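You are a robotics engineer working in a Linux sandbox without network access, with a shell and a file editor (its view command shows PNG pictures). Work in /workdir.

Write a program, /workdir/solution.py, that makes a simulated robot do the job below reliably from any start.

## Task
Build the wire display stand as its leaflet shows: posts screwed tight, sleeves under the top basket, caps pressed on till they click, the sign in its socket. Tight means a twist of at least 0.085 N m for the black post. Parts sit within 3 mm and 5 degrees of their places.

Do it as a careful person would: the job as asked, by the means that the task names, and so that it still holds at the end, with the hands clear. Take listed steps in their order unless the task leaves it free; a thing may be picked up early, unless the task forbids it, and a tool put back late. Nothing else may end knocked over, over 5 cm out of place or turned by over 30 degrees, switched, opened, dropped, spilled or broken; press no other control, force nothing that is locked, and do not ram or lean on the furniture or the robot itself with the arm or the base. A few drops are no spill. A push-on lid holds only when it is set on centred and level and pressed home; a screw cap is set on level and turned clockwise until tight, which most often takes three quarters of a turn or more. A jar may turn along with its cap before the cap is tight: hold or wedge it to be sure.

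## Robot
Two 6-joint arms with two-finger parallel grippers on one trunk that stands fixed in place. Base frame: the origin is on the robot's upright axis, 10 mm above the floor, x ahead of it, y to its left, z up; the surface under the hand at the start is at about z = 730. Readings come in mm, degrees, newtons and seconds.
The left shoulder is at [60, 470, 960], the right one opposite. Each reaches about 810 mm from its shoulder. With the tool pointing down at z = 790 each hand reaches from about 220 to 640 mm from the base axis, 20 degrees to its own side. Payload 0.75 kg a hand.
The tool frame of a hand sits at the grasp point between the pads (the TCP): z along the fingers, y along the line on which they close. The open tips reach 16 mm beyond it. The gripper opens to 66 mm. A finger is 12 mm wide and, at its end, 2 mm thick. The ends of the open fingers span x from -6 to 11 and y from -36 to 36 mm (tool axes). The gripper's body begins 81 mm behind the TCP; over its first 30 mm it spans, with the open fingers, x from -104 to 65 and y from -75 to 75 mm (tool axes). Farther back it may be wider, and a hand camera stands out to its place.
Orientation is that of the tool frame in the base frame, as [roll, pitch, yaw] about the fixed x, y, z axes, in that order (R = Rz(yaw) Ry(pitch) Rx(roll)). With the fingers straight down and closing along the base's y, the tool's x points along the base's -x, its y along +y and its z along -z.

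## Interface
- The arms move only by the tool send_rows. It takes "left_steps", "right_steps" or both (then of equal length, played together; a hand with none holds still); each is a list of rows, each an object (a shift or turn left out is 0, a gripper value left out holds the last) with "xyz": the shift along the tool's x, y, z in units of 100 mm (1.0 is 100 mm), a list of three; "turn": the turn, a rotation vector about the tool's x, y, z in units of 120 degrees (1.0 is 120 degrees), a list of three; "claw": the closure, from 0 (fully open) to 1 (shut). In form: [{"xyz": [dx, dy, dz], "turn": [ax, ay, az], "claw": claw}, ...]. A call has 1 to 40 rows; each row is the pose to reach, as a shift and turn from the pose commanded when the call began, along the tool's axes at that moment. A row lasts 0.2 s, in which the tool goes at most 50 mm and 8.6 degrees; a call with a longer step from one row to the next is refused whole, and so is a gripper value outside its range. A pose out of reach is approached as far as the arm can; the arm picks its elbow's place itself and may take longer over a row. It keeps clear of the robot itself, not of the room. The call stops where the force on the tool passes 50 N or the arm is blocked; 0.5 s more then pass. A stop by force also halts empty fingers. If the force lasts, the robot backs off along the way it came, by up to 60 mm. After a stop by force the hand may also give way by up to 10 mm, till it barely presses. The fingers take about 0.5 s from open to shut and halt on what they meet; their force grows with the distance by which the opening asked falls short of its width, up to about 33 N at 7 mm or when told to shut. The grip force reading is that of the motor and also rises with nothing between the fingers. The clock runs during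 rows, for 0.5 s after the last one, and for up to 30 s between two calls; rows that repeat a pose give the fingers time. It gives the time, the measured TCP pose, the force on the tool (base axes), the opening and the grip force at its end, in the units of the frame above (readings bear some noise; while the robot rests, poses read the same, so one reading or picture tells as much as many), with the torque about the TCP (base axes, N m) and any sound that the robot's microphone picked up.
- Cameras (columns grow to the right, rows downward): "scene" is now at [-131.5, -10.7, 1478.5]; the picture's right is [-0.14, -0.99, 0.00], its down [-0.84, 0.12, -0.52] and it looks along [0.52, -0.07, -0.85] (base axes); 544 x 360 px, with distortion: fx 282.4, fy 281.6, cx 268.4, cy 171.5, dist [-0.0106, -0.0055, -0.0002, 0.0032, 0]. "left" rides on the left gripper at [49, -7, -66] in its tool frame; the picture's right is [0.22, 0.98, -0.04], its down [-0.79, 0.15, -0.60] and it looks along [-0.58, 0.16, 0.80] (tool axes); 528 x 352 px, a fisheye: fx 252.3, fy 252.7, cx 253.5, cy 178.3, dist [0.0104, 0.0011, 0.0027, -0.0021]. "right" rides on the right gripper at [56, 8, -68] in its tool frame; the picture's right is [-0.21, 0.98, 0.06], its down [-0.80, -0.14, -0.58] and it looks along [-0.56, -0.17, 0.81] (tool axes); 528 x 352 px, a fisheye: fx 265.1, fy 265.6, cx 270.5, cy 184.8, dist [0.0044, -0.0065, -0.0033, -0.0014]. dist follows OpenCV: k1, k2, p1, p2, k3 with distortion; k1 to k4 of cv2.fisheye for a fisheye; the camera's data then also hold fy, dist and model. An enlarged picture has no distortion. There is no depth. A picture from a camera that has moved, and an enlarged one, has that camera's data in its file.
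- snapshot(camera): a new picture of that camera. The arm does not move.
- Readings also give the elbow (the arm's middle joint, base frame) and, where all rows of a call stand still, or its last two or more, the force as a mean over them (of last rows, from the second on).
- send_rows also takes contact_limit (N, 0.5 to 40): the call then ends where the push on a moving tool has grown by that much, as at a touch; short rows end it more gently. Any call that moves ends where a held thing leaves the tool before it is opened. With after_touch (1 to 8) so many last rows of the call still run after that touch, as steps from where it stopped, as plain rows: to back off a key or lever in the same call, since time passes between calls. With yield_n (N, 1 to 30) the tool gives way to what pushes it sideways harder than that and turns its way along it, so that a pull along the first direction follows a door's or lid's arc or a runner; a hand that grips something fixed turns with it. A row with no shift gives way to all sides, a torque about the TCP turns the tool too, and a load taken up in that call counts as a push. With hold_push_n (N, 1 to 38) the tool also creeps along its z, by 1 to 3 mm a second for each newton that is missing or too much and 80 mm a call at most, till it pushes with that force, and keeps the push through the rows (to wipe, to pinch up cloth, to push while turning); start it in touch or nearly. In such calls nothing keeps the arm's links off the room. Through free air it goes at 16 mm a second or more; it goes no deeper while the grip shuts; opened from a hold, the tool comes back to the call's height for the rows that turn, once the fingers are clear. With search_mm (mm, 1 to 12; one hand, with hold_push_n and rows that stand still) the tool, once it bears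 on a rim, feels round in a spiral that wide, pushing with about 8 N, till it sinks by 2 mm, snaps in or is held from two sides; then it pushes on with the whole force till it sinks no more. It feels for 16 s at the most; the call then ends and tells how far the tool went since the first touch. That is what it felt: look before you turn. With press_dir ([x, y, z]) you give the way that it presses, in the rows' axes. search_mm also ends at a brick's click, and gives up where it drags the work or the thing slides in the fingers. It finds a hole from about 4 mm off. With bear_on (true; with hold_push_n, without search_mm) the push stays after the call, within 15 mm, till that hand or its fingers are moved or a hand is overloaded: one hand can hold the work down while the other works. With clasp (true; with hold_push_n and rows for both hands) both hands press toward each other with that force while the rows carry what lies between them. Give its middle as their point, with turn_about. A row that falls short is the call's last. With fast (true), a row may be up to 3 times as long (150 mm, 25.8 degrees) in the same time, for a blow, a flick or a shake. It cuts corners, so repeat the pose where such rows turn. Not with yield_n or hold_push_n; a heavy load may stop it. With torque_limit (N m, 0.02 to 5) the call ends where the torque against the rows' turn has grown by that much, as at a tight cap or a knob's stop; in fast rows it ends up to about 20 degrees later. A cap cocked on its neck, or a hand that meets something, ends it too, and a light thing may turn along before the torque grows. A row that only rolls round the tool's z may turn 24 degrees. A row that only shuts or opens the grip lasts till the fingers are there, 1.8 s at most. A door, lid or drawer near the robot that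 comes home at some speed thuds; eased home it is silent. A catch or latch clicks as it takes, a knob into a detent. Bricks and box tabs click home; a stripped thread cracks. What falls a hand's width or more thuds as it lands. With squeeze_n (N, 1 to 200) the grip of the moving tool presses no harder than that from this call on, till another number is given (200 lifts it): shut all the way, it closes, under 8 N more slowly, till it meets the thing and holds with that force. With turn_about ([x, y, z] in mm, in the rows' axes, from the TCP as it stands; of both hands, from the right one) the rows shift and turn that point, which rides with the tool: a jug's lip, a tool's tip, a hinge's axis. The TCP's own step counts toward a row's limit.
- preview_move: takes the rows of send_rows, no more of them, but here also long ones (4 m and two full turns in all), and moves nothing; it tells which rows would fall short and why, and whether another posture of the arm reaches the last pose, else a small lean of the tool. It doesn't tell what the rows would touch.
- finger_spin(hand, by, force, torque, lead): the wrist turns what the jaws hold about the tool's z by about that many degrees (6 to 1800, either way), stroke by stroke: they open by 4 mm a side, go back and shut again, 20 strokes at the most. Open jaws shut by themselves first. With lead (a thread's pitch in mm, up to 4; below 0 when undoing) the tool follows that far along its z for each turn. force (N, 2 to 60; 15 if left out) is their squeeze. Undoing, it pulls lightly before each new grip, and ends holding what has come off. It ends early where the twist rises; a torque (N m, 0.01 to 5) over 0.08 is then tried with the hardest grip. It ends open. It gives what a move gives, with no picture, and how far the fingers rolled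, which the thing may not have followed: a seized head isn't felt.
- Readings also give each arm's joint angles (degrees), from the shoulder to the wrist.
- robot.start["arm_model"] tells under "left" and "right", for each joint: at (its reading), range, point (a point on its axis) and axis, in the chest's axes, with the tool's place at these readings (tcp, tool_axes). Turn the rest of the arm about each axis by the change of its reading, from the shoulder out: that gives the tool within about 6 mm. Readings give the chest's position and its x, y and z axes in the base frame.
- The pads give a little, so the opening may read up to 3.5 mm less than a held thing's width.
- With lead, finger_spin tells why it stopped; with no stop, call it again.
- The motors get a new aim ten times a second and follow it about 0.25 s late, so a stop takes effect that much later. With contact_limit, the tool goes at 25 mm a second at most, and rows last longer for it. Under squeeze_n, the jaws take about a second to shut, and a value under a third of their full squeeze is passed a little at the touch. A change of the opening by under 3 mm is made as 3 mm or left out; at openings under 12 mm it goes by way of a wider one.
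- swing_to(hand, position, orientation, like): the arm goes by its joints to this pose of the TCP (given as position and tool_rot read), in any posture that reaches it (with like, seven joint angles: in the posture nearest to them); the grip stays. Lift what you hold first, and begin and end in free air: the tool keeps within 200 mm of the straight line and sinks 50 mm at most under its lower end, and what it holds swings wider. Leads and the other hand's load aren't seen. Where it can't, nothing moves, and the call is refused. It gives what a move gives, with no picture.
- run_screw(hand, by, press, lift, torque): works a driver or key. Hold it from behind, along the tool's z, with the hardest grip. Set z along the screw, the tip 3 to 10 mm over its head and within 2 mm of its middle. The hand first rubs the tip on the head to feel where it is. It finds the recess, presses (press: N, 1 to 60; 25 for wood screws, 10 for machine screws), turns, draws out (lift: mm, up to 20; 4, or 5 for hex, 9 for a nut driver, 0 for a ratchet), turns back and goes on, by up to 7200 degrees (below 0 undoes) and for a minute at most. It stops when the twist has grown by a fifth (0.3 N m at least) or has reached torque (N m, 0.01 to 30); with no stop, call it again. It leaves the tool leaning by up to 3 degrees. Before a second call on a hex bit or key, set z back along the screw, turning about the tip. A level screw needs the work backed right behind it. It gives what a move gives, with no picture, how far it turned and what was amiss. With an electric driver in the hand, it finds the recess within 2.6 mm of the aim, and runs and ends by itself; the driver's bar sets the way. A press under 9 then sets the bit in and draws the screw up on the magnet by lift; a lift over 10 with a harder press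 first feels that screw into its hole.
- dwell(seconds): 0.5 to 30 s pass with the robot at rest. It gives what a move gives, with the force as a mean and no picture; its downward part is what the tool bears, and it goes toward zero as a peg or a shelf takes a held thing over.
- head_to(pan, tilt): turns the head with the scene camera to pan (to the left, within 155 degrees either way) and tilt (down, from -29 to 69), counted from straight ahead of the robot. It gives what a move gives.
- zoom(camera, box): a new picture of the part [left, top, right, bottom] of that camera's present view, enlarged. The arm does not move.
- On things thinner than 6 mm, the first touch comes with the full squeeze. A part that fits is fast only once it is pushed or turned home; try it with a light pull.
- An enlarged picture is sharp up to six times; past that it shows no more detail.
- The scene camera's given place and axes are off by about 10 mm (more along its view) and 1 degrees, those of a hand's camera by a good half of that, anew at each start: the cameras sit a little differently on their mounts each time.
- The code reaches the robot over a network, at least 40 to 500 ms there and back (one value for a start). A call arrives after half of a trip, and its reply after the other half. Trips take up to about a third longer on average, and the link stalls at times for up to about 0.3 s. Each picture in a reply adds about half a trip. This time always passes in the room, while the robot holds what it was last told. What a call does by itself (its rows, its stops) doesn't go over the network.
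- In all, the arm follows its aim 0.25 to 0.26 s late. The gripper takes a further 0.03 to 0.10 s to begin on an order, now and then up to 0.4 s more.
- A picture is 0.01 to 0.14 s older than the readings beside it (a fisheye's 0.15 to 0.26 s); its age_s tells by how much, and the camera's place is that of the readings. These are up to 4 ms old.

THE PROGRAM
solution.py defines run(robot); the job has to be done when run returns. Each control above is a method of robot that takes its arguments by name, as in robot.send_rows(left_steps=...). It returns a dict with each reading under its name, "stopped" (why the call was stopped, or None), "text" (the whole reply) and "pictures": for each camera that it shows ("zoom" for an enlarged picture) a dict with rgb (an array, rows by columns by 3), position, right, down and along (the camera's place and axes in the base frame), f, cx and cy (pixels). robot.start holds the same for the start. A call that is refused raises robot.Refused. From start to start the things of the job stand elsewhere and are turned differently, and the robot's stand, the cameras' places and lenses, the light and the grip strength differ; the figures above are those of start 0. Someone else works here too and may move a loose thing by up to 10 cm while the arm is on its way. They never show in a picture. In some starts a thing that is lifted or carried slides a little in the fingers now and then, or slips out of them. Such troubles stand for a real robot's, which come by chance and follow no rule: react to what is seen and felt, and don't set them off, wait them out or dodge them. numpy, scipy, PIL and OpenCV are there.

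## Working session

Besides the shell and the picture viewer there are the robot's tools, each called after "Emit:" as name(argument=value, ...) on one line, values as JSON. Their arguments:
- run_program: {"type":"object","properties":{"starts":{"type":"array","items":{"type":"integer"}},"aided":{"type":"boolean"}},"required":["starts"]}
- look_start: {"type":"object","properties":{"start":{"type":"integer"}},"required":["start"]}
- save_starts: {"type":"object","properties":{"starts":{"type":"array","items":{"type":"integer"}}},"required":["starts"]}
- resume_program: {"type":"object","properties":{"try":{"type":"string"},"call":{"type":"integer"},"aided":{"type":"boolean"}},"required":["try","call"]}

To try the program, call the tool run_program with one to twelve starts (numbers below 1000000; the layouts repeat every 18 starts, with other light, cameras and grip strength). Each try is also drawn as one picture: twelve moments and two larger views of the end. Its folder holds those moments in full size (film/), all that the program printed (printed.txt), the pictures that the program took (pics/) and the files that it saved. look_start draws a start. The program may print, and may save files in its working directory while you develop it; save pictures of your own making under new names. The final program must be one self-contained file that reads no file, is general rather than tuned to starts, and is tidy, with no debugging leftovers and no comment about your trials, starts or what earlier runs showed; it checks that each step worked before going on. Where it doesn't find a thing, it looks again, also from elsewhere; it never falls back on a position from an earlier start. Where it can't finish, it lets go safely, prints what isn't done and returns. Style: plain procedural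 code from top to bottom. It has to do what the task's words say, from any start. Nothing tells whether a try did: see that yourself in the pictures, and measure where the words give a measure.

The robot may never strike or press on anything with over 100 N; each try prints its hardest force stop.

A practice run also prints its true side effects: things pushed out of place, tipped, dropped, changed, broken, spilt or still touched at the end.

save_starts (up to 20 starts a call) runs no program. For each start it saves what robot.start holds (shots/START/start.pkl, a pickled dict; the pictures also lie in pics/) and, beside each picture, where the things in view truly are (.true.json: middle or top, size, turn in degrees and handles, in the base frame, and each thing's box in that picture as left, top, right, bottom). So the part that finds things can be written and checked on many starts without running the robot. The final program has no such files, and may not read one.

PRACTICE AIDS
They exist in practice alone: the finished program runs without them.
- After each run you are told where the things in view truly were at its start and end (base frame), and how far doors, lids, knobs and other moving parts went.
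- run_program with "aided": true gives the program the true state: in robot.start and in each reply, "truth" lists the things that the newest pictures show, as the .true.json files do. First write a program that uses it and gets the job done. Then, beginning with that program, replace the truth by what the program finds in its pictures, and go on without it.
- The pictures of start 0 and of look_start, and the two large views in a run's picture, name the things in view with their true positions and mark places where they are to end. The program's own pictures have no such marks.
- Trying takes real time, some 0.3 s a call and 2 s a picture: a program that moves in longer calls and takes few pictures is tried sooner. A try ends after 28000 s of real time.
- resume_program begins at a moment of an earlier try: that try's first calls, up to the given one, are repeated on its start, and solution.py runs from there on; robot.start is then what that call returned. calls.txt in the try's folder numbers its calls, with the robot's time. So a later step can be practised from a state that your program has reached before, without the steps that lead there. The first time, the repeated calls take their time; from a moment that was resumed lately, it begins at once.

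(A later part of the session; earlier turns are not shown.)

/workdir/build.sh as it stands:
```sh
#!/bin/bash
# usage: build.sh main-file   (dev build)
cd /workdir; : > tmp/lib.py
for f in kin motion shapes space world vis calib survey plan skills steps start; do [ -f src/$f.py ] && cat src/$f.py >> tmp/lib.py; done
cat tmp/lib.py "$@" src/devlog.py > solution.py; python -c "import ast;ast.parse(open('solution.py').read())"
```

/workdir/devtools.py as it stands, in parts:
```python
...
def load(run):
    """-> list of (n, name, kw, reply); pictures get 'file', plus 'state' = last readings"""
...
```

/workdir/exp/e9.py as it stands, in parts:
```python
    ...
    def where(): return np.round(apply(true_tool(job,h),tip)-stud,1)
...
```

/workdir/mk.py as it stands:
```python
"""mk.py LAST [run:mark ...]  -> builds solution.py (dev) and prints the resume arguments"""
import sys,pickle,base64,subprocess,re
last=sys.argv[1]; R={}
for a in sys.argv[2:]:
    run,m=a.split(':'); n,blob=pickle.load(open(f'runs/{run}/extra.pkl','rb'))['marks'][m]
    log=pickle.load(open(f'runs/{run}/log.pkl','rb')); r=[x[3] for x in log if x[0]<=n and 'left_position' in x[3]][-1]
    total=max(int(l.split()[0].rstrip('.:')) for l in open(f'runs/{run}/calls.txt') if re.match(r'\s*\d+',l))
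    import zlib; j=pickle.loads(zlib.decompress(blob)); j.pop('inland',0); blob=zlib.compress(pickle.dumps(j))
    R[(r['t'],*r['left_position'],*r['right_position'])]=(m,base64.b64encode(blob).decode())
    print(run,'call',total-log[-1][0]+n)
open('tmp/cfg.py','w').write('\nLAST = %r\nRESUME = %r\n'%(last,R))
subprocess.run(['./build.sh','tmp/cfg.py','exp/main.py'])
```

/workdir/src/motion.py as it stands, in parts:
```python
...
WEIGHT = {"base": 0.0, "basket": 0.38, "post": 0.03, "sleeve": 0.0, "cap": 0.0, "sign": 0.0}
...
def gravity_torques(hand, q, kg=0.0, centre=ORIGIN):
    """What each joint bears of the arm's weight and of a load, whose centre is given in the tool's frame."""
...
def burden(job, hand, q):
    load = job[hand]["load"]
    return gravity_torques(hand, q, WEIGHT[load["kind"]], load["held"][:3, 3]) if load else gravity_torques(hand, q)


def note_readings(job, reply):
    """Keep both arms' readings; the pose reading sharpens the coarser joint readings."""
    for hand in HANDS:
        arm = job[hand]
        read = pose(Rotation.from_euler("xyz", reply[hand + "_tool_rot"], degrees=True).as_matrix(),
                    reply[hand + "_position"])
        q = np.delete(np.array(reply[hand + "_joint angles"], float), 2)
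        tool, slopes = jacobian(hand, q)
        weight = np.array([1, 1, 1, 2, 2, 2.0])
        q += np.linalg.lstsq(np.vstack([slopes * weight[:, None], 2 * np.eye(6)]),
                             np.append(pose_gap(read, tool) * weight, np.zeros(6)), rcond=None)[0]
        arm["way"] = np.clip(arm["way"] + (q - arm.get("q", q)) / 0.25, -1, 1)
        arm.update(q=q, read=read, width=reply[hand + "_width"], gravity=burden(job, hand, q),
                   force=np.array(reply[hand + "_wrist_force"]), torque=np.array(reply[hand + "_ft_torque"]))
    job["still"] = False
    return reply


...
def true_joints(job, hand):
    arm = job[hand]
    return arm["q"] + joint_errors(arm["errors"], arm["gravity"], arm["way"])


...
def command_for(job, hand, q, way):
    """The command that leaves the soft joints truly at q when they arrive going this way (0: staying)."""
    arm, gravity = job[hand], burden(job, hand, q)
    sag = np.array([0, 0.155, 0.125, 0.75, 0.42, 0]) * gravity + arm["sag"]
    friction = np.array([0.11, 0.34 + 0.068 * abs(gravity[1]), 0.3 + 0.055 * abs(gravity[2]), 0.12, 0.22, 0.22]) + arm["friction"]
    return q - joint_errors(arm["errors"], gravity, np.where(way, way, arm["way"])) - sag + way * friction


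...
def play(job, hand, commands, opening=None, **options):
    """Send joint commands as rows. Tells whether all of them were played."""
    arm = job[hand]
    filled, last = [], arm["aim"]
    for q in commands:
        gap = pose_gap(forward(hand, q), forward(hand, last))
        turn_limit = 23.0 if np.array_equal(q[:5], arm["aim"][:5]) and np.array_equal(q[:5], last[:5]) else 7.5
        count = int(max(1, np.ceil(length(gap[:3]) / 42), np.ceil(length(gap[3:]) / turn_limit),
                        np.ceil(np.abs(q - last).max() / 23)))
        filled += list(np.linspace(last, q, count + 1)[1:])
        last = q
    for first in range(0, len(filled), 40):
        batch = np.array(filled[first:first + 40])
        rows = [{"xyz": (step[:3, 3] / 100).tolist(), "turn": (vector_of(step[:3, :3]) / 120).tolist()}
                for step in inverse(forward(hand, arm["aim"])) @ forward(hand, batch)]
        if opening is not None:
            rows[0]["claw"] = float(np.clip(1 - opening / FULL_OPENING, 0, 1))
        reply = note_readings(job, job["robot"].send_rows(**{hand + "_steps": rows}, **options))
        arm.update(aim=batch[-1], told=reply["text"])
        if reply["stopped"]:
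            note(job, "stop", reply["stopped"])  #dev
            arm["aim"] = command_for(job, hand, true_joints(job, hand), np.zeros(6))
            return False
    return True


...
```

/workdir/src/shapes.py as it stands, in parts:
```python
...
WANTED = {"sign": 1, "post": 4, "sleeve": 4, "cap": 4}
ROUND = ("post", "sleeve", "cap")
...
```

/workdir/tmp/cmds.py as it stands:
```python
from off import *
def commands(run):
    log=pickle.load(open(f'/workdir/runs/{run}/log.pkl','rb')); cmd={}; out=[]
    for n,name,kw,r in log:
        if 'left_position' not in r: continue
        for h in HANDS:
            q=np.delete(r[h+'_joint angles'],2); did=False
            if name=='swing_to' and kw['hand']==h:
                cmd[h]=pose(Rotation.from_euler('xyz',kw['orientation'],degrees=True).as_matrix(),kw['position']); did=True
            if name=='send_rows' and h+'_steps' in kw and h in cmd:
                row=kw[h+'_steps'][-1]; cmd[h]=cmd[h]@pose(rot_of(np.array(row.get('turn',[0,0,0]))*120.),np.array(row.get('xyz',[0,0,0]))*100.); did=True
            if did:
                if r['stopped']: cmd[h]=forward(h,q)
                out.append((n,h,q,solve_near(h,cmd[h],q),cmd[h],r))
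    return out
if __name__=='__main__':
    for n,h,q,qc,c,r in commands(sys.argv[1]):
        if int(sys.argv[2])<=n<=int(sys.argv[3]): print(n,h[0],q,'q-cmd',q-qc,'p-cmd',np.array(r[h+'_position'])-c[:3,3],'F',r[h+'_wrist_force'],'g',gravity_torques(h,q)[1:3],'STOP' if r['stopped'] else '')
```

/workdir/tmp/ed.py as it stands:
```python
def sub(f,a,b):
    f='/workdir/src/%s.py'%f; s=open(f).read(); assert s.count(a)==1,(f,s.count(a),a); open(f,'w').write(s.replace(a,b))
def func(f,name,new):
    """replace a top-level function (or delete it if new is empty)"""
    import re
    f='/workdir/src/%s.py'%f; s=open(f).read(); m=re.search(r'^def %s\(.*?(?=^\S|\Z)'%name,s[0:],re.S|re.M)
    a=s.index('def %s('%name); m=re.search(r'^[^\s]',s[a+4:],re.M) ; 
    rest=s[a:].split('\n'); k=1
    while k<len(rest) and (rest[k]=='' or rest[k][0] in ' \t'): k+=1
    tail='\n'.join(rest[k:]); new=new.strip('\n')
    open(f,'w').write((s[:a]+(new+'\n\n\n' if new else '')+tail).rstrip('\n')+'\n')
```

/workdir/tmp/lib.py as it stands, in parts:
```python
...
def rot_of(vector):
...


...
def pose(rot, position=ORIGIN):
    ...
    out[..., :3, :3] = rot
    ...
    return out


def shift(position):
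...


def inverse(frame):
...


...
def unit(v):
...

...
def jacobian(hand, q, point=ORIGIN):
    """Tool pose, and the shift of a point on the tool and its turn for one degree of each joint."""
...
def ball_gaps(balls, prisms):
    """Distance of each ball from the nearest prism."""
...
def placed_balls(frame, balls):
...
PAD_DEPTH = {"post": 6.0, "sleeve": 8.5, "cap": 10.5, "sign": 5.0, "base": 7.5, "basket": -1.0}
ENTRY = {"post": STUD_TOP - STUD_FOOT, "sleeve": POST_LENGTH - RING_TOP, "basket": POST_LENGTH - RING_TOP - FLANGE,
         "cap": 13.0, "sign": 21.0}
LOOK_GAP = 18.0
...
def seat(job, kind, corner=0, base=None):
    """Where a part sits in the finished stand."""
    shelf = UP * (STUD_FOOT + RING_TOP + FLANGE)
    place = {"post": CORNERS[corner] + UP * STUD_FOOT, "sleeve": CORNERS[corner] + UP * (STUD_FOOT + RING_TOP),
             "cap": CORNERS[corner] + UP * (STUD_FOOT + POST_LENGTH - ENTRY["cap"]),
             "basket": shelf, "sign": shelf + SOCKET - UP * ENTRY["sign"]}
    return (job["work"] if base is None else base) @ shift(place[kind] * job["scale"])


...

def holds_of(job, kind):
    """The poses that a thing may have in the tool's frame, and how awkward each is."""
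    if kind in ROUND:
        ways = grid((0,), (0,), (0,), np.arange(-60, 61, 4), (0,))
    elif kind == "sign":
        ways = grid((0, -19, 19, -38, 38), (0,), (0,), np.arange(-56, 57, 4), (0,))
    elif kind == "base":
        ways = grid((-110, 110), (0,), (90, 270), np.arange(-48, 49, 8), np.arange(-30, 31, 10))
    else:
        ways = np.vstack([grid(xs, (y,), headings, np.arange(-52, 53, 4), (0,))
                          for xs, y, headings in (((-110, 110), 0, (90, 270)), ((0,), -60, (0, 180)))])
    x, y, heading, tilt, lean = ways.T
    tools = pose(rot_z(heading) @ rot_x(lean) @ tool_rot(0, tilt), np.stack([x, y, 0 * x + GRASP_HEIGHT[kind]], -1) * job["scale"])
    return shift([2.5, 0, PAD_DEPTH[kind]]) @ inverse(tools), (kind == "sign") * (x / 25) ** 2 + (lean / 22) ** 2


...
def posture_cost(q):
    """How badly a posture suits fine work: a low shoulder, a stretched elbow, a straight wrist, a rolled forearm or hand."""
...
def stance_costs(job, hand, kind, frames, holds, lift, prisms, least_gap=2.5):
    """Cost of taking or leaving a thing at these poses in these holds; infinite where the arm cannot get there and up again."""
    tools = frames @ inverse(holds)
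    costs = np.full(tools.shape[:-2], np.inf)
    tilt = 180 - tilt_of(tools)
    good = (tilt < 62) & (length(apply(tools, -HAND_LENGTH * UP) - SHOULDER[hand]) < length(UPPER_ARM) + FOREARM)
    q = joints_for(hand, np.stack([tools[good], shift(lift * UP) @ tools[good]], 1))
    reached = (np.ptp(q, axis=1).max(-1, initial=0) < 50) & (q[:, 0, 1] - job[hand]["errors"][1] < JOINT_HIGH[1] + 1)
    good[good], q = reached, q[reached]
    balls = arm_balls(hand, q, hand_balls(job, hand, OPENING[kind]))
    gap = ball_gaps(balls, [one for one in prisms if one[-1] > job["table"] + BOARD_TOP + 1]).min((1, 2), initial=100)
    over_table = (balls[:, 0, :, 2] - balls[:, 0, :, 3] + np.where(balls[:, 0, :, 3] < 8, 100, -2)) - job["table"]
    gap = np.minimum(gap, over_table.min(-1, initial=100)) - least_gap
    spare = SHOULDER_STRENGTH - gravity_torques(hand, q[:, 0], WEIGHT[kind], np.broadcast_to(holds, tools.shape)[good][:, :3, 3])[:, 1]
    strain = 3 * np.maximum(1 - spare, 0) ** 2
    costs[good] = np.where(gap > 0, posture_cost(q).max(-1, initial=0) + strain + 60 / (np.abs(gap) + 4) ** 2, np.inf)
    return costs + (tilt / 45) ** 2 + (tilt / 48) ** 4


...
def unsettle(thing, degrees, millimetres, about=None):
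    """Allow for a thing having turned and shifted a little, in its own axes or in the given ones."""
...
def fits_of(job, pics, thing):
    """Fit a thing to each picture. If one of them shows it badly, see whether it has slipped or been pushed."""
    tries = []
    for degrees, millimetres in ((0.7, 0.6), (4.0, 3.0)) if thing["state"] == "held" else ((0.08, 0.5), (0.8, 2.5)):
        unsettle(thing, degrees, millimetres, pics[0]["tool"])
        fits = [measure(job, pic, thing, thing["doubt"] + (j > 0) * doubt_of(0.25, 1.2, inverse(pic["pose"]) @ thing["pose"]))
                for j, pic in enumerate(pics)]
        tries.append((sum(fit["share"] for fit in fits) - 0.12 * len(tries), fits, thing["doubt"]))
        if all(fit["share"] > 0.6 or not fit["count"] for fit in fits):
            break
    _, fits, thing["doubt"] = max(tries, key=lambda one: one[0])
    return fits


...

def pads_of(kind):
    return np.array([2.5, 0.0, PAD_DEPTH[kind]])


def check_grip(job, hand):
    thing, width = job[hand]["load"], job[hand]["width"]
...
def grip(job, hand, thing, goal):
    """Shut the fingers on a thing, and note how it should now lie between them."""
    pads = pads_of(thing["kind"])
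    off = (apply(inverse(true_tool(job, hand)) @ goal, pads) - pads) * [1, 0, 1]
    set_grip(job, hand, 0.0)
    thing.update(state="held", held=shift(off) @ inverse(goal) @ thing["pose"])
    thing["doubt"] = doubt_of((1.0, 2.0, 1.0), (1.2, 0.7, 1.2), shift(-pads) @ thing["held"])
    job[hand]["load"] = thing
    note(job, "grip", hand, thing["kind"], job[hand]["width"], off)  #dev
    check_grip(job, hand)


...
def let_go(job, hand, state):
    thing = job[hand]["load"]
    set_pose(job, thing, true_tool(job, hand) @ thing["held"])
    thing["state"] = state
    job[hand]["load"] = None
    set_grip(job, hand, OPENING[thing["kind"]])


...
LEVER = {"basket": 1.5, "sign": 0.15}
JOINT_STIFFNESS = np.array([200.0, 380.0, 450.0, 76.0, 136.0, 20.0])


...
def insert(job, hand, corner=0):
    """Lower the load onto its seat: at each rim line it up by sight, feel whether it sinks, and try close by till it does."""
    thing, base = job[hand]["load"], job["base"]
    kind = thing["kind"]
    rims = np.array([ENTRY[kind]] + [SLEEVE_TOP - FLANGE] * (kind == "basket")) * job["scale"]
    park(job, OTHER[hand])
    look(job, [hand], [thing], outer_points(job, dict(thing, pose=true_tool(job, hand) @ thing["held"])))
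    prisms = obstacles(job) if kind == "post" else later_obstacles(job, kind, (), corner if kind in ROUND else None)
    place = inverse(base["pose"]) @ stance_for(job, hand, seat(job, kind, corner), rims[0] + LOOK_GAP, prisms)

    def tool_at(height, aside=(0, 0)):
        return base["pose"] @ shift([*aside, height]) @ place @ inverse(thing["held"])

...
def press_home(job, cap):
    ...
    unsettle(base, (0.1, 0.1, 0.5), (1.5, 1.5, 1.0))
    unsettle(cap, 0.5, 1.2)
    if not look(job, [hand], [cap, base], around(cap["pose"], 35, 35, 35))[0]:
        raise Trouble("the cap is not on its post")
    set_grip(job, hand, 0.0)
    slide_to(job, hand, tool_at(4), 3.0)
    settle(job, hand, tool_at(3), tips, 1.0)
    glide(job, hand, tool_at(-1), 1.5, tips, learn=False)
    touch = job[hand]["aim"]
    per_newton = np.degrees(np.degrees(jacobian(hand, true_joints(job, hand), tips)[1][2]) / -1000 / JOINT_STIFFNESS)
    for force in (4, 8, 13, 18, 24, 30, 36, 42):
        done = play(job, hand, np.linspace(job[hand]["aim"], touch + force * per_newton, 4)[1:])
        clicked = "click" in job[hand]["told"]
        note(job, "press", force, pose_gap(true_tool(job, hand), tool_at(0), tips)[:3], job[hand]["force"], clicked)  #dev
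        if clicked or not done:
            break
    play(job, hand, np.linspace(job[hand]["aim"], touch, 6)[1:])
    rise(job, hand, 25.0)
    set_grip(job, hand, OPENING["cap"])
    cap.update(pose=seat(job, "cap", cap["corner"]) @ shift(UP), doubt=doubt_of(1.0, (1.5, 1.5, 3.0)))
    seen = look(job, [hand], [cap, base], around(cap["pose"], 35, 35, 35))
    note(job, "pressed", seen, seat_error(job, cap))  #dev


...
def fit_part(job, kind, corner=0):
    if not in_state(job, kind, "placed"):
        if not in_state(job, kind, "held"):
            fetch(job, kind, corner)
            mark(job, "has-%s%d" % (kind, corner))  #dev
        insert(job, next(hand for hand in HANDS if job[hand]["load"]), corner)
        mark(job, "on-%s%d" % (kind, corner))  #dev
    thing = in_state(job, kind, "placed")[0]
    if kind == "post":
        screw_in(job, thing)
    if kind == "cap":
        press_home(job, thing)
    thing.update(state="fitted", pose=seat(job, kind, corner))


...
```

```bash
cd /workdir; python - <<'E'
import pickle
log=pickle.load(open('runs/033_start16/log.pkl','rb'))
keys=set()
for n,name,kw,r in log:
    keys|=set(r)
print(keys)
for n,name,kw,r in log:
    if n in (102,106,119,126): print(n,r['text'][:900],'\n')
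E
cd tmp; python cmds.py 033_start16 116 128;  python ov.py 3 420 033:105r,109r,110r,115,132r,132; grep -h -i -A12 'cap' ../shots/16/pics/*right.true.json | head -40
```

```text
{'chest axes', 'text', "left joints allow a turn about the tool's z of", 'right_mean force', '2.88 times; it has an f, cx and cy of its own', '0.68 times; it has an f, cx and cy of its own', 'pictures', 'left_ft_torque', '0.70 times; it has an f, cx and cy of its own', 'right_position', '2.03 times; it has an f, cx and cy of its own', 'right_width', '4.66 times; it has an f, cx and cy of its own', '2.00 times; it has an f, cx and cy of its own', '1.36 times; it has an f, cx and cy of its own', 'left_position', 'left_mean force', "right joints allow a turn about the tool's z of", 'left_wrist_force', 'left_joint angles', '5.50 times; it has an f, cx and cy of its own', '2.90 times; it has an f, cx and cy of its own', '1.93 times; it has an f, cx and cy of its own', '1.53 times; it has an f, cx and cy of its own', 'right_joint angles', 'right_ft_torque', 'right_wrist_force', '2.87 times; it has an f, cx and cy of its own', 'left_tool_rot', '2.74 times; it has an f, cx and cy of its own', '2.65 times; it has an f, cx and cy of its own', 'stopped', 'left_width', '0.67 times; it has an f, cx and cy of its own', 'left_grip_force', 'right_elbow', '4.11 times; it has an f, cx and cy of its own', '2.04 times; it has an f, cx and cy of its own', 'left_elbow', '0.72 times; it has an f, cx and cy of its own', 'chest position', 'right_grip_force', '0.69 times; it has an f, cx and cy of its own', 'right_tool_rot', 't', 'arm_model'}
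102 t: 1224.4
left_position: [425.0, 25.0, 1011.0]
left_tool_rot: [157.5, 32.7, 72.2]
left_wrist_force: [-6.4, 6.2, -1.7]
left_ft_torque: [0.15, 0.07, -0.09]
left_width: 65.5
left_grip_force: 0.1
left_joint angles: [45.4, 21.2, 0.0, 78.8, 21.6, 45.9, -66.1]
left_elbow: [175.0, 353.1, 1218.0]
right_position: [441.0, -78.5, 947.9]
right_tool_rot: [-175.2, 3.4, -135.3]
right_wrist_force: [-3.5, -3.6, 1.5]
right_ft_torque: [-0.13, 0.13, 0.03]
right_width: 18.9
right_grip_force: 30.7
right_joint angles: [47.6, 39.0, 0.0, 52.7, -4.9, 85.1, 3.2]
right_elbow: [218.9, -297.0, 1155.9]
right joints allow a turn about the tool's z of: [170.0, -170.0]
chest position: [-0.0, -0.1, 960.0]
chest axes: [[1.0, 0.0, 0.0], [0.0, 1.0, 0.0], [0.0, 0.0, 1.0]] 

106 t: 1227.0
left_position: [425.0, 25.0, 1011.0]
left_tool_rot: [157.5, 32.7, 72.2]
left_wrist_force: [-5.0, 5.9, -0.8]
left_mean force: [-5.61, 6.17, -0.72]
left_ft_torque: [0.12, 0.09, -0.07]
left_width: 65.5
left_grip_force: 0.0
left_joint angles: [45.4, 21.2, 0.0, 78.8, 21.6, 45.9, -66.1]
left_elbow: [175.0, 353.1, 1218.0]
right_position: [441.1, -78.6, 946.1]
right_tool_rot: [-175.2, 3.1, -135.3]
right_wrist_force: [-7.5, -9.4, -2.2]
right_mean force: [-6.54, -7.17, -1.26]
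right_ft_torque: [0.13, -0.05, -0.01]
right_width: 34.6
right_grip_force: 0.1
right_joint angles: [47.6, 39.4, 0.0, 52.5, -4.9, 85.4, 3.2]
right_elbow: [218.9, -296.1, 1153.9]
right joints allow a turn about the tool's z of: [170.0, -170.0]
chest position: [-0.0, -0.1, 960.0]
chest axes: [[1.0, 0.0, 0.0], [0.0, 1.0, 0.0], [0.0, 0.0, 1.0]] 

119 t: 1243.3
left_position: [303.9, 332.5, 1013.1]
left_tool_rot: [179.1, 24.0, 149.8]
left_wrist_force: [4.8, -2.2, 0.9]
left_ft_torque: [-0.13, -0.16, 0.0]
left_width: 65.5
left_grip_force: 0.1
left_joint angles: [30.0, -29.5, 0.0, 130.0, -1.0, 55.6, 0.3]
left_elbow: [-22.8, 518.1, 1250.2]
right_position: [440.7, -78.9, 958.4]
right_tool_rot: [-175.2, 0.3, -136.4]
right_wrist_force: [-1.3, -2.0, -0.1]
right_ft_torque: [0.0, 0.08, 0.0]
right_width: 0.0
right_grip_force: 24.7
right_joint angles: [47.6, 42.4, 0.0, 44.6, -4.9, 93.1, 3.7]
right_elbow: [226.1, -287.9, 1141.0]
right joints allow a turn about the tool's z of: [170.0, -180.0]
chest position: [-0.0, -0.1, 960.0]
chest axes: [[1.0, 0.0, 0.0], [0.0, 1.0, 0.0], [0.0, 0.0, 1.0]] 

126 t: 1251.8
left_position: [303.9, 332.5, 1013.1]
left_tool_rot: [179.1, 24.0, 149.8]
left_wrist_force: [5.0, -3.5, 1.1]
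left_ft_torque: [-0.16, -0.13, 0.02]
left_width: 65.5
left_grip_force: 0.1
left_joint angles: [30.0, -29.5, 0.0, 130.0, -1.0, 55.6, 0.3]
left_elbow: [-22.8, 518.1, 1250.2]
right_position: [441.9, -79.4, 957.6]
right_tool_rot: [-174.8, 0.8, -136.7]
right_wrist_force: [4.6, 4.3, 25.8]
right_ft_torque: [-0.04, 0.26, -0.02]
right_width: 0.0
right_grip_force: 24.1
right_joint angles: [47.6, 42.1, 0.0, 45.3, -5.3, 92.3, 4.0]
right_elbow: [225.0, -288.9, 1143.0]
right joints allow a turn about the tool's z of: [170.0, -180.0]
chest position: [-0.3, 0.0, 960.0]
chest axes: [[1.0, 0.0, 0.0003], [0.0, 1.0, -0.0001], [-0.0003, 0.0001, 1.0]] 

116 r [ 47.6  45.7  30.   -4.8 104.1   3.9] q-cmd [ 0.04  0.67  0.2   0.15  0.08 -0.18] p-cmd [-0.43 -0.21 -7.98] F [3.7, 3.1, 3.4] g [8.67 3.47] 
117 r [47.6 42.5 43.8 -4.8 93.9  3.7] q-cmd [ 0.03  2.1   0.33  0.15  0.19 -0.13] p-cmd [ -1.04  -0.82 -21.73] F [11.0, 12.5, 2.1] g [8.57 3.57] 
118 r [47.6 42.4 44.2 -4.9 93.5  3.7] q-cmd [ 0.05  1.06  1.13 -0.04 -0.   -0.02] p-cmd [ -2.14  -2.17 -15.85] F [-2.2, -2.0, -1.4] g [8.57 3.57] 
119 r [47.6 42.4 44.6 -4.9 93.1  3.7] q-cmd [ 0.03  1.1   0.11  0.25  0.47 -0.35] p-cmd [ -1.81  -0.86 -10.9 ] F [-1.3, -2.0, -0.1] g [8.57 3.57] 
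120 r [47.6 42.4 44.6 -5.2 92.9  4. ] q-cmd [ 0.02  0.78 -0.04 -0.04  0.28 -0.05] p-cmd [-0.44 -0.76 -7.3 ] F [-4.1, -4.4, -1.6] g [8.57 3.57] 
121 r [47.6 42.4 44.6 -5.2 92.8  4. ] q-cmd [ 0.02  0.45 -0.19 -0.04  0.19 -0.05] p-cmd [-0.06 -0.44 -3.49] F [-0.1, -0.1, 3.2] g [8.57 3.57] 
122 r [47.6 42.4 44.6 -5.2 92.8  4. ] q-cmd [ 0.02  0.05 -0.38 -0.04  0.2  -0.05] p-cmd [0.52 0.2  1.17] F [5.4, 6.5, 14.8] g [8.57 3.57] 
123 r [47.6 42.2 44.9 -5.2 92.6  4. ] q-cmd [ 0.02 -0.55 -0.28 -0.03  0.02 -0.05] p-cmd [0.73 0.37 6.13] F [1.4, 2.4, 11.8] g [8.56 3.57] 
124 r [47.6 42.3 44.8 -5.2 92.7  4. ] q-cmd [ 0.02 -0.95 -0.6  -0.03  0.12 -0.05] p-cmd [ 1.37  1.17 11.75] F [4.4, 4.0, 19.2] g [8.57 3.57] 
125 r [47.6 42.1 45.2 -5.2 92.4  4. ] q-cmd [ 0.02 -1.63 -0.44 -0.03 -0.15 -0.05] p-cmd [ 1.74  1.52 17.55] F [5.8, 5.8, 23.7] g [8.56 3.57] 
126 r [47.6 42.1 45.3 -5.3 92.3  4. ] q-cmd [ 0.02 -2.11 -0.57 -0.12 -0.24 -0.05] p-cmd [ 2.46  2.12 23.23] F [4.6, 4.3, 25.8] g [8.56 3.58] 
127 r [47.5 42.4 44.9 -5.4 92.7  4. ] q-cmd [-0.08 -2.31 -1.18 -0.22  0.16 -0.05] p-cmd [ 3.93  2.27 28.6 ] F [-2.4, -4.0, 24.7] g [8.57 3.57] 
128 r [47.6 42.3 44.7 -5.2 93.   4.1] q-cmd [ 0.02  1.    0.21 -0.04  0.38  0.05] p-cmd [ -1.31  -1.36 -11.2 ] F [-5.4, -6.9, -2.4] g [8.56 3.57] 
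{"time_s": 0.0, "things": [{"name": "stand base", "centre": [618.0, -111.0, 774.0], "size": [230.0, 137.0, 62.0], "yaw": -110.0, "tilt": 0, "foot_top_z": [742.0, 805.0], "box": [329, 151, 452, 231]}, {"name": "top basket", "centre": [450.0, -95.0, 754.0], "size": [231.0, 137.0, 22.0], "yaw": -103.0, "tilt": 0, "foot_top_z": [743.0, 765.0], "box": [331, 54, 470, 156]}, {"name": "price sign", "centre": [529.0, -288.0, 781.0], "size": [93.0, 4.0, 71.0], "yaw": -90.0, "tilt": 2, "foot_top_z": [746.0, 817.0], "box": [272, 166, 334, 194]}, {"name": "tapered sleeve", "centre": [337.0, -140.0, 755.0], "size": [27.0, 27.0, 24.0], "yaw": 176.0, "tilt": 0, "foot_top_z": [742.0, 767.0], "box": [368, 32, 390, 52]}, {"name": "tapered sleeve", "centre": [643.0, -355.0, 755.0], "size": [27.0, 27.0, 24.0], "yaw": -76.0, "tilt": 0, "foot_top_z": [742.0, 767.0], "box": [263, 216, 277, 232]}, {"name": "tapered sleeve", "centre": [605.0, -325.0, 755.0], "size": [27.0, 27.0, 24.0], "yaw": -111.0, "tilt": 0, "foot_top_z": [742.0, 767.0], "box": [275, 197, 290, 216]}, {"name": "tapered sleeve", "centre": [440.0, -371.0, 755.0], "size": [27.0, 27.0, 24.0], "yaw": 42.0, "tilt": 0, "foot_top_z": [742.0, 767.0], "box": [231, 114, 248, 133]}, {"name": "black post", "centre": [453.0, 198.0, 816.0], "size": [19.0, 19.0, 139.0], "yaw": -25.0, "tilt": 0, "foot_top_z": [746.0, 885.0], "box": [511, 103, 550, 129]}, {"name": "post cap", "centre": [479.0, -382.0, 750.0], "size": [21.0, 21.0, 15.0], "yaw": -57.0, "tilt": 0, "foot_top_z": [743.0, 757.0], "box": [230, 140, 244, 155]}, {"name": "black post", "centre": [503.0, 194.0, 816.0], "size": [19.0, 19.0, 139.0], "yaw": -84.0, "tilt": 0, "foot_top_z": [746.0, 885.0], "box": [507, 126, 548, 155]}, {"name": "post cap", "centre": [615.0, -264.0, 750.0], "size":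 [21.0, 21.0, 15.0], "yaw": -34.0, "tilt": 0, "foot_top_z": [743.0, 757.0], "box": [310, 199, 322, 212]}, {"name": "black post", "centre": [554.0, 190.0, 816.0], "size": [19.0, 19.0, 139.0], "yaw": 34.0, "tilt": 0, "foot_top_z": [746.0, 885.0], "box": [502, 148, 540, 181]}, {"name": "post cap", "centre": [562.0, -266.0, 752.0], "size": [21.0, 21.0, 15.0], "yaw": -125.0, "tilt": 13, "foot_top_z": [742.0, 762.0]}, {"name": "black post", "centre": [605.0, 186.0, 816.0], "size": [19.0, 19.0, 139.0], "yaw": 1.0, "tilt": 0, "foot_top_z": [746.0, 885.0], "box": [495, 168, 532, 205]}, {"name": "post cap", "centre": [326.0, -264.0, 750.0], "size": [21.0, 21.0, 15.0], "yaw": 157.0, "tilt": 0, "foot_top_z": [743.0, 757.0], "box": [291, 31, 306, 46]}, {"name": "desk lamp", "centre": [495.0, -540.0, 1130.0], "size": [170.0, 374.0, 456.0], "yaw": -137.0, "tilt": 0, "foot_top_z": [902.0, 1358.0], "box": [54, 213, 160, 341]}]}
```

View /workdir/tmp/s.png

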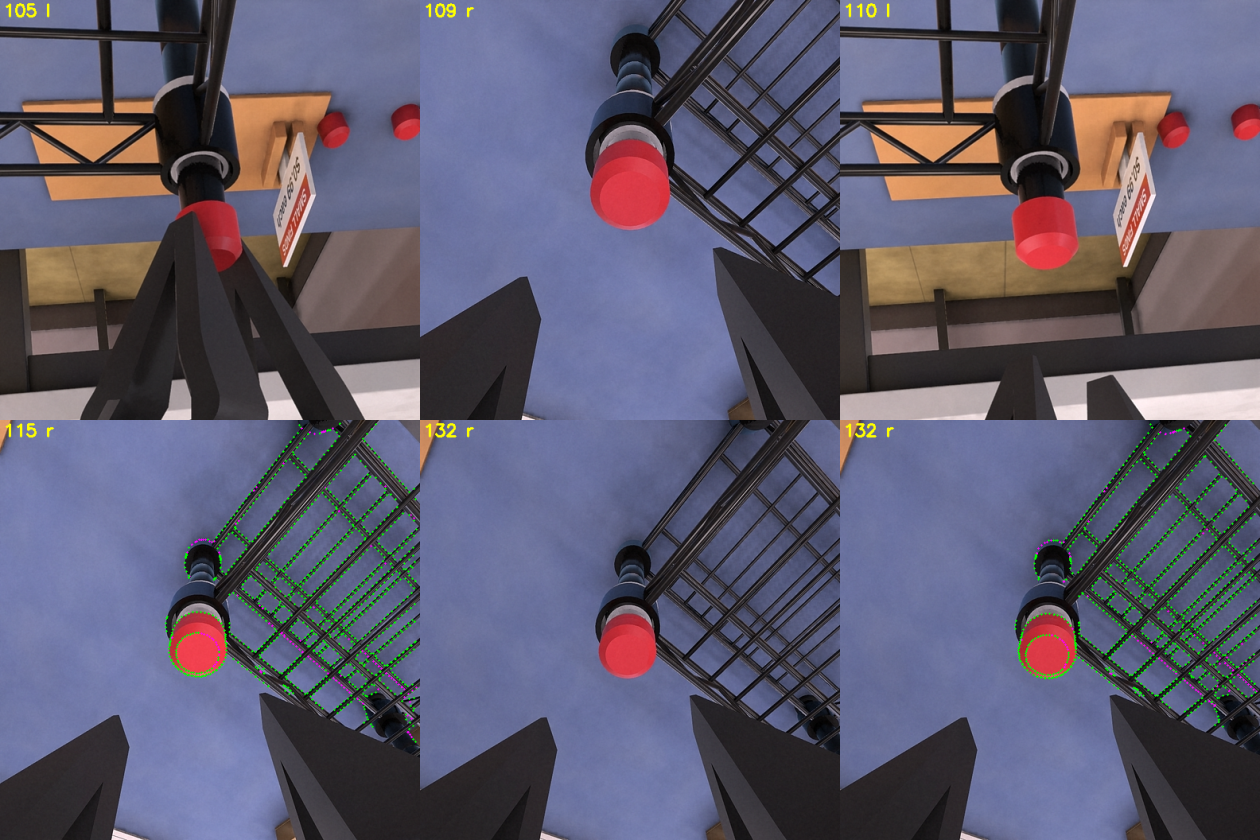

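```bash
cd /workdir/tmp; cat > e.py <<'E'
from ed import *
sub('motion','''    return gravity_torques(hand, q, WEIGHT[load["kind"]], load["held"][:3, 3]) if load else gravity_torques(hand, q)
''','''    if load:
        return gravity_torques(hand, q, WEIGHT[load["kind"]], load["held"][:3, 3])
    return gravity_torques(hand, q, -job[hand].get("push", 0.0) / 9.81)
''')
sub('skills','''    touch = job[hand]["aim"]
    per_newton = np.degrees(np.degrees(jacobian(hand, true_joints(job, hand), tips)[1][2]) / -1000 / JOINT_STIFFNESS)
    for force in (4, 8, 13, 18, 24, 30, 36, 42):
        done = play(job, hand, np.linspace(job[hand]["aim"], touch + force * per_newton, 4)[1:])
''','''    touch, q = job[hand]["aim"], true_joints(job, hand)
    for force in (10, 16, 22, 28, 34, 40, 46, 52):
        job[hand]["push"] = force
        done = play(job, hand, np.linspace(job[hand]["aim"], command_for(job, hand, q, np.eye(6)[1]), 4)[1:])
''')
sub('skills','''    play(job, hand, np.linspace(job[hand]["aim"], touch, 6)[1:])
''','''    job[hand]["push"] = 0.0
    play(job, hand, np.linspace(job[hand]["aim"], touch, 6)[1:])
''')
sub('skills','''JOINT_STIFFNESS = np.array([200.0, 380.0, 450.0, 76.0, 136.0, 20.0])
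''','')
E
python e.py; cd ..; python mk.py cap0 033_start16:on-cap0
```

```text
033_start16 call 890
```

Emit:
resume_program(try="033_start16", call=890)

```text
start 16: the program ran to its end; ended at 1258 s after 22 calls; force stops 0; side effects: none; picture: runs/034_start16/film.png
truly, at the start (base frame, mm): stand base middle [618.0, -111.0, 774.0], turned -110.0 degrees; top basket middle [450.0, -95.0, 754.0], turned -103.0 degrees; price sign middle [529.0, -288.0, 781.0], turned -90.0 degrees; tapered sleeve middle [337.0, -140.0, 755.0], turned 176.0 degrees; tapered sleeve middle [643.0, -355.0, 755.0], turned -76.0 degrees; tapered sleeve middle [605.0, -325.0, 755.0], turned -111.0 degrees; tapered sleeve middle [440.0, -371.0, 755.0], turned 42.0 degrees; black post middle [453.0, 198.0, 816.0], turned -25.0 degrees; post cap middle [479.0, -382.0, 750.0], turned -57.0 degrees; black post middle [503.0, 194.0, 816.0], turned -84.0 degrees; post cap middle [615.0, -264.0, 750.0], turned -34.0 degrees; black post middle [554.0, 190.0, 816.0], turned 34.0 degrees; post cap middle [562.0, -266.0, 752.0], turned -125.0 degrees; black post middle [605.0, 186.0, 816.0], turned 1.0 degrees; post cap middle [326.0, -264.0, 750.0], turned 157.0 degrees; desk lamp middle [495.0, -540.0, 1130.0], turned -137.0 degrees
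truly, at the end (base frame, mm): stand base middle [389.0, 22.0, 774.0], turned -94.0 degrees; top basket middle [390.0, 22.0, 901.0], turned -94.0 degrees; price sign middle [529.0, -288.0, 781.0], turned -90.0 degrees; tapered sleeve middle [452.0, 121.0, 899.0], turned -177.0 degrees; tapered sleeve middle [328.0, -76.0, 899.0], turned -75.0 degrees; tapered sleeve middle [439.0, -83.0, 899.0], turned -35.0 degrees; tapered sleeve middle [340.0, 128.0, 899.0], turned -162.0 degrees; black post middle [327.0, -76.0, 866.0], turned 146.0 degrees; post cap middle [479.0, -382.0, 750.0], turned -57.0 degrees; black post middle [340.0, 128.0, 866.0], turned 118.0 degrees; post cap middle [615.0, -264.0, 750.0], turned -34.0 degrees; black post middle [451.0, 120.0, 866.0], turned -149.0 degrees; post cap middle [562.0, -266.0, 752.0], turned -125.0 degrees; black post middle [438.0, -83.0, 866.0], turned 168.0 degrees; post cap middle [438.0, -83.0, 934.0], turned 161.0 degrees; red tray middle [375.0, 398.0, 748.0], turned -69.0 degrees
real 56 s, cpu 1 s
```

```bash
cd /workdir; cat runs/034*/notes.txt; cd tmp; python cmds.py 034_start16 6 24
```

```text
5   fit 5 cap 0.86 116 [ 0.12 -0.06 -0.  ] [-0.53  0.32 -0.03]
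5   fit 5 base 0.90 938 [-0.08 -0.01 -0.  ] [-0.05 -0.41  0.18]
10 press 10 [-0.43  0.64  0.88] [-7.5 -9.6  5.2] False
11 press 16 [-0.38  0.79  1.19] [-7.  -9.2 10.1] False
12 press 22 [-0.56  0.57  1.31] [-8.3 -8.6 16.1] False
13 press 28 [-0.71  0.28  1.69] [-3.  -3.5 22.9] False
14 press 34 [-0.79  0.03  2.04] [-6.9 -7.8 25.9] False
15 heard: snap
15 press 40 [-1.06 -0.61  1.08] [-5.7 -4.8 33.5] False
16 press 46 [-1.17 -0.68  1.57] [-6.6 -7.7 37.5] False
17 press 52 [-1.55 -0.84  2.19] [-17.9 -19.3  36.9] False
22   fit 22 cap 0.87 115 [0.12 0.04 0.  ] [-0.38 -0.18  1.73]
22   fit 22 base 0.89 882 [0.02 0.   0.07] [-0.17  0.43 -0.04]
22 pressed [ True  True] [0.5  2.15 0.03]
22 MARK cap0
6 r [ 47.6  45.9  29.7  -4.9 104.6   3.9] q-cmd [ 0.04  0.85 -0.05  0.05  0.55 -0.17] p-cmd [-0.73 -0.61 -7.78] F [-9.5, -10.5, -4.5] g [8.68 3.46] 
7 r [47.6 42.4 44.  -4.9 93.7  4. ] q-cmd [-0.02  2.01  0.55  0.02 -0.01  0.18] p-cmd [ -0.46  -1.37 -21.81] F [11.5, 13.5, 2.2] g [8.57 3.57] 
8 r [47.7 42.4 44.1 -4.9 93.2  3.9] q-cmd [-0.13  1.13  0.92  0.01 -0.21 -0.13] p-cmd [ -0.32  -2.57 -15.46] F [2.1, 2.2, -1.6] g [8.57 3.57] 
9 r [47.7 42.3 44.7 -4.9 92.8  3.6] q-cmd [ 0.08  1.    0.26  0.02  0.05 -0.04] p-cmd [ -0.91  -0.12 -11.5 ] F [5.9, 5.6, 4.9] g [8.57 3.57] 
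10 r [47.7 42.8 44.  -4.9 93.3  3.6] q-cmd [ 0.02 -0.04 -0.02  0.01  0.29 -0.03] p-cmd [-0.54 -0.41  0.94] F [-7.5, -9.6, 5.2] g [8.6  3.57] 
11 r [47.7 43.2 43.2 -4.9 93.8  3.6] q-cmd [ 0.02 -0.06 -0.96  0.02  0.83 -0.03] p-cmd [0.01 0.28 5.64] F [-7.0, -9.2, 10.1] g [8.62 3.57] 
12 r [47.7 43.  43.6 -4.9 93.4  3.6] q-cmd [ 0.02 -1.08 -0.7   0.02  0.45 -0.03] p-cmd [ 0.48  0.7  14.06] F [-8.3, -8.6, 16.1] g [8.61 3.57] 
13 r [47.7 42.9 43.8 -4.9 93.2  3.6] q-cmd [ 0.02 -2.   -0.59  0.02  0.22 -0.03] p-cmd [ 1.02  1.1  22.32] F [-3.0, -3.5, 22.9] g [8.6  3.57] 
14 r [47.7 42.9 43.7 -5.  93.3  3.8] q-cmd [ 0.02 -2.83 -0.79 -0.08  0.31  0.17] p-cmd [ 1.78  1.72 30.64] F [-6.9, -7.8, 25.9] g [8.6  3.57] 
15 r [47.7 43.  43.8 -5.  93.3  3.8] q-cmd [ 0.02 -3.55 -0.83 -0.08  0.32  0.18] p-cmd [ 2.43  2.02 37.86] F [-5.7, -4.8, 33.5] g [8.61 3.57] 
16 r [47.7 43.1 43.6 -5.  93.4  3.6] q-cmd [ 0.02 -4.28 -1.13 -0.08  0.42 -0.02] p-cmd [ 3.24  2.89 46.25] F [-6.6, -7.7, 37.5] g [8.61 3.57] 
17 r [47.7 43.4 43.  -5.  93.9  3.6] q-cmd [ 0.02 -4.82 -1.85 -0.08  0.92 -0.04] p-cmd [ 3.97  3.91 54.78] F [-17.9, -19.3, 36.9] g [8.63 3.57] 
18 r [47.7 43.1 43.5 -4.9 93.5  3.6] q-cmd [ 0.08  1.78 -0.9   0.02  0.72 -0.04] p-cmd [ -0.21   0.48 -12.9 ] F [4.0, 4.3, 4.7] g [8.61 3.57] 
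19 r [ 47.7  44.9  33.5  -4.9 101.6   3.6] q-cmd [ 0.04  0.11  1.3  -0.   -0.52 -0.07] p-cmd [-0.88 -0.91 -8.01] F [-9.0, -10.8, -3.6] g [8.66 3.5 ] 
20 r [ 47.7  45.5  32.2  -4.9 102.5   3.6] q-cmd [ 0.04  0.65  0.11 -0.    0.31 -0.07] p-cmd [-0.38 -0.51 -7.41] F [-10.0, -10.7, -3.8] g [8.69 3.49] 
```

```bash
cd /workdir/tmp; cat > e.py <<'E'
from ed import *
sub('motion','''    job["still"] = False
    return reply''','''    job.update(still=False, heard=job.get("heard", "") + str(reply.get("heard") or ""))
    return reply''')
sub('motion','''        arm.update(aim=batch[-1], told=reply["text"])
''','''        arm["aim"] = batch[-1]
''')
sub('plan','"cap": 13.0','"cap": 10.0')
sub('skills','''        clicked = "click" in job[hand]["told"]
''','''        clicked = "snap" in job["heard"] or "click" in job["heard"]
''')
sub('skills','''    thing, base = job[hand]["load"], job["base"]
    kind = thing["kind"]
    rims''','''    thing = job[hand]["load"]
    kind = thing["kind"]
    base, job["heard"] = job["basket" if kind == "sign" else "base"], ""
    rims''')
sub('plan','''    return (job["work"] if base is None else base) @ shift(place[kind] * job["scale"])''','''    if kind == "sign" and job["basket"]["state"] == "fitted":
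        base = job["basket"]["pose"] @ shift(-shelf * job["scale"])
    return (job["work"] if base is None else base) @ shift(place[kind] * job["scale"])''')
sub('steps','''    thing.update(state="fitted", pose=seat(job, kind, corner))''','''    thing.update(state="fitted", pose=seat(job, kind, corner) if kind in ROUND else thing["pose"])''')
E
python e.py; cd ..; python mk.py sign0 034_start16:cap0
```

```text
034_start16 call 912
```

Emit:
resume_program(try="034_start16", call=912)

```text
start 16: the program ran to its end; ended at 1267 s after 8 calls; force stops 0; side effects: the hand isn't clear of rack cap; picture: runs/035_start16/film.png
truly, at the start (base frame, mm): stand base middle [618.0, -111.0, 774.0], turned -110.0 degrees; top basket middle [450.0, -95.0, 754.0], turned -103.0 degrees; price sign middle [529.0, -288.0, 781.0], turned -90.0 degrees; tapered sleeve middle [337.0, -140.0, 755.0], turned 176.0 degrees; tapered sleeve middle [643.0, -355.0, 755.0], turned -76.0 degrees; tapered sleeve middle [605.0, -325.0, 755.0], turned -111.0 degrees; tapered sleeve middle [440.0, -371.0, 755.0], turned 42.0 degrees; black post middle [453.0, 198.0, 816.0], turned -25.0 degrees; post cap middle [479.0, -382.0, 750.0], turned -57.0 degrees; black post middle [503.0, 194.0, 816.0], turned -84.0 degrees; post cap middle [615.0, -264.0, 750.0], turned -34.0 degrees; black post middle [554.0, 190.0, 816.0], turned 34.0 degrees; post cap middle [562.0, -266.0, 752.0], turned -125.0 degrees; black post middle [605.0, 186.0, 816.0], turned 1.0 degrees; post cap middle [326.0, -264.0, 750.0], turned 157.0 degrees; desk lamp middle [495.0, -540.0, 1130.0], turned -137.0 degrees
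truly, at the end (base frame, mm): stand base middle [389.0, 22.0, 774.0], turned -94.0 degrees; top basket middle [390.0, 22.0, 901.0], turned -94.0 degrees; price sign middle [526.0, -288.0, 781.0], turned -90.0 degrees; tapered sleeve middle [328.0, -76.0, 899.0], turned -75.0 degrees; tapered sleeve middle [439.0, -83.0, 899.0], turned -35.0 degrees; black post middle [327.0, -76.0, 866.0], turned 146.0 degrees; post cap middle [479.0, -382.0, 750.0], turned -57.0 degrees; black post middle [340.0, 128.0, 866.0], turned 118.0 degrees; post cap middle [615.0, -264.0, 750.0], turned -34.0 degrees; black post middle [451.0, 120.0, 866.0], turned -149.0 degrees; post cap middle [562.0, -266.0, 752.0], turned -125.0 degrees; black post middle [438.0, -83.0, 866.0], turned 168.0 degrees; post cap middle [438.0, -83.0, 934.0], turned 161.0 degrees; cork parts board middle [454.0, -288.0, 751.0], turned -90.0 degrees; red tray middle [375.0, 398.0, 748.0], turned -69.0 degrees; price block middle [363.0, 546.0, 763.0], turned -72.0 degrees
<run_path>.Trouble: the cap is not where it was
real 8 s, cpu 1 s
```

```bash
cd /workdir; awk '/MARK cap2/{f=1} f||!/  fit/' runs/035*/notes.txt | head -150
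```

```text
0 fetch cap 3 right 0.62 4.00
<lambda>:2222 > fit_part:2189 > fetch:2173 > take:1833 > take_hold:1828 > close_in:1798 <run_path>.Trouble: the cap is not where it was
```

```bash
cd /workdir; cat runs/035*/notes.txt; python tools_log.py 035_start16 1 9 | cut -c1-200; cd tmp; python ov.py 3 450 035:1-9 035:8r
```

```text
0 fetch cap 3 right 0.62 4.00
5   fit 5 cap 0.47 136 [ 0.95  1.37 -0.02] [-0.43  0.81 -0.13]
8   fit 8 cap 0.19 16 [0.18 0.23 0.01] [-0.25  0.13  0.19]
<lambda>:2222 > fit_part:2189 > fetch:2173 > take:1833 > take_hold:1828 > close_in:1798 <run_path>.Trouble: the cap is not where it was
1 send_rows {'right_steps': 1, 'squeeze_n': 200} t 1259.7 r p[441.3,-76.1,992.1] q[47.7,45.5,32.2,-4.9,102.5,3.6] F[-8.5,-11.0,-3.3] M[0.14,-0.11,0.02] w35.0 g0.0 {}
2 swing_to {} t 1260.7 r p[512.2,-143.5,978.5] q[40.9,44.9,37.2,-14.4,96.4,5.4] F[13.5,10.2,1.9] M[-0.04,0.19,0.01] w35.0 g0.1 {}
3 swing_to {} t 1262.2 r p[566.3,-264.0,821.7] q[23.8,44.1,68.3,-5.1,62.7,0.7] F[1.4,0.3,1.5] M[-0.12,0.06,0.01] w35.0 g0.1 {}
4 dwell {'seconds': 0.5} t 1263.3 {}
6 send_rows {'right_steps': 8} t 1265.9 r p[562.7,-260.2,782.9] q[24.1,47.5,69.7,-4.7,58.2,0.7] F[1.0,1.5,2.9] M[-0.1,0.16,0.01] w35.0 g0.0 {}
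7 dwell {'seconds': 0.5} t 1267.0 {}
```

View /workdir/tmp/s.png

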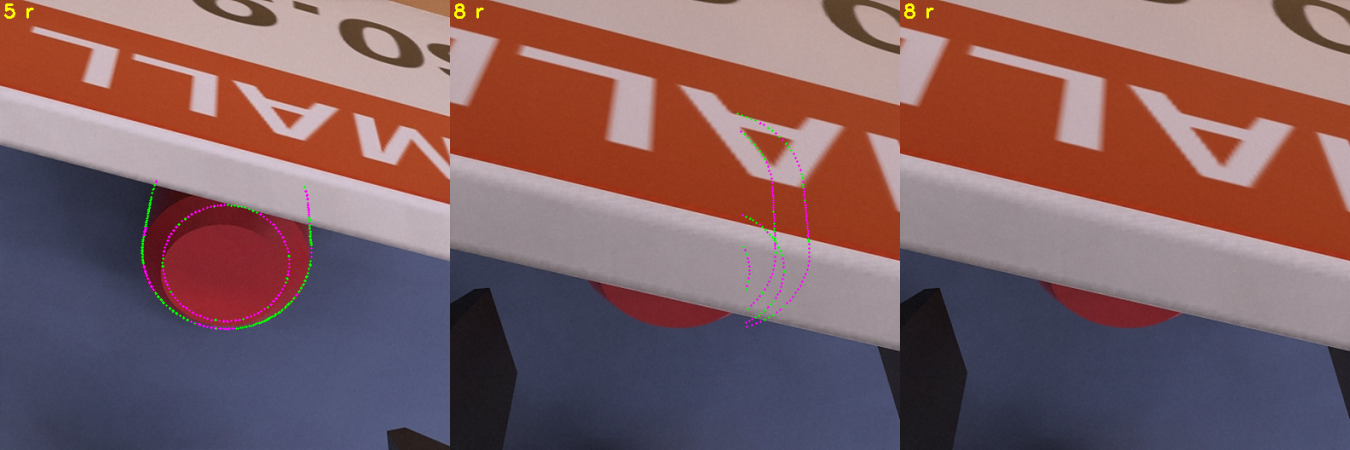

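```bash
cd /workdir/tmp; cat > e.py <<'E'
from ed import *
sub('skills','''        unsettle(thing, degrees, millimetres, pics[0]["tool"])
''','''        unsettle(thing, degrees, millimetres, pics[0]["tool"])
        if tries and thing["kind"] in WANTED and thing["state"] != "held":
            unsettle(thing, 8.0 if thing["kind"] in ("sleeve", "cap") else 2.0, 1.0)
''')
sub('skills','fit["share"] > 0.6 or not','fit["share"] > 0.75 or not')
sub('skills','''    thing.update(state="held", held=shift(off) @ inverse(goal) @ thing["pose"])
''','''    held = shift(off - pads) @ inverse(goal) @ thing["pose"]
    squared = rot_of(np.degrees(np.cross(held[:3, 2], unit(held[:3, 2] * [1, thing["kind"] not in WANTED, 1]))))
    thing.update(state="held", held=pose(squared, pads) @ held)
''')
sub('plan','''    costs[good] = np.where(gap > 0, posture_cost(q).max(-1, initial=0) + strain + 60''','''    sight = np.insert(np.linspace(job[hand]["mount"][:3, 3], pads_of(kind), 10)[1:7], 3, 7.0, axis=1)
    strain += 1.5 * (ball_gaps(placed_balls(tools[good], sight), prisms).min(-1, initial=100) < 0)
    costs[good] = np.where(gap > 0, posture_cost(q).max(-1, initial=0) + strain + 60''')
func('skills','pads_of','')
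sub('plan','''def holds_of(job, kind):''','''def pads_of(kind):
    return np.array([2.5, 0.0, PAD_DEPTH[kind]])


def holds_of(job, kind):''')
sub('plan','shift([2.5, 0, PAD_DEPTH[kind]]) @','shift(pads_of(kind)) @')
E
python e.py; cd ..; python mk.py sign0 034_start16:cap0
```

```text
034_start16 call 912
```

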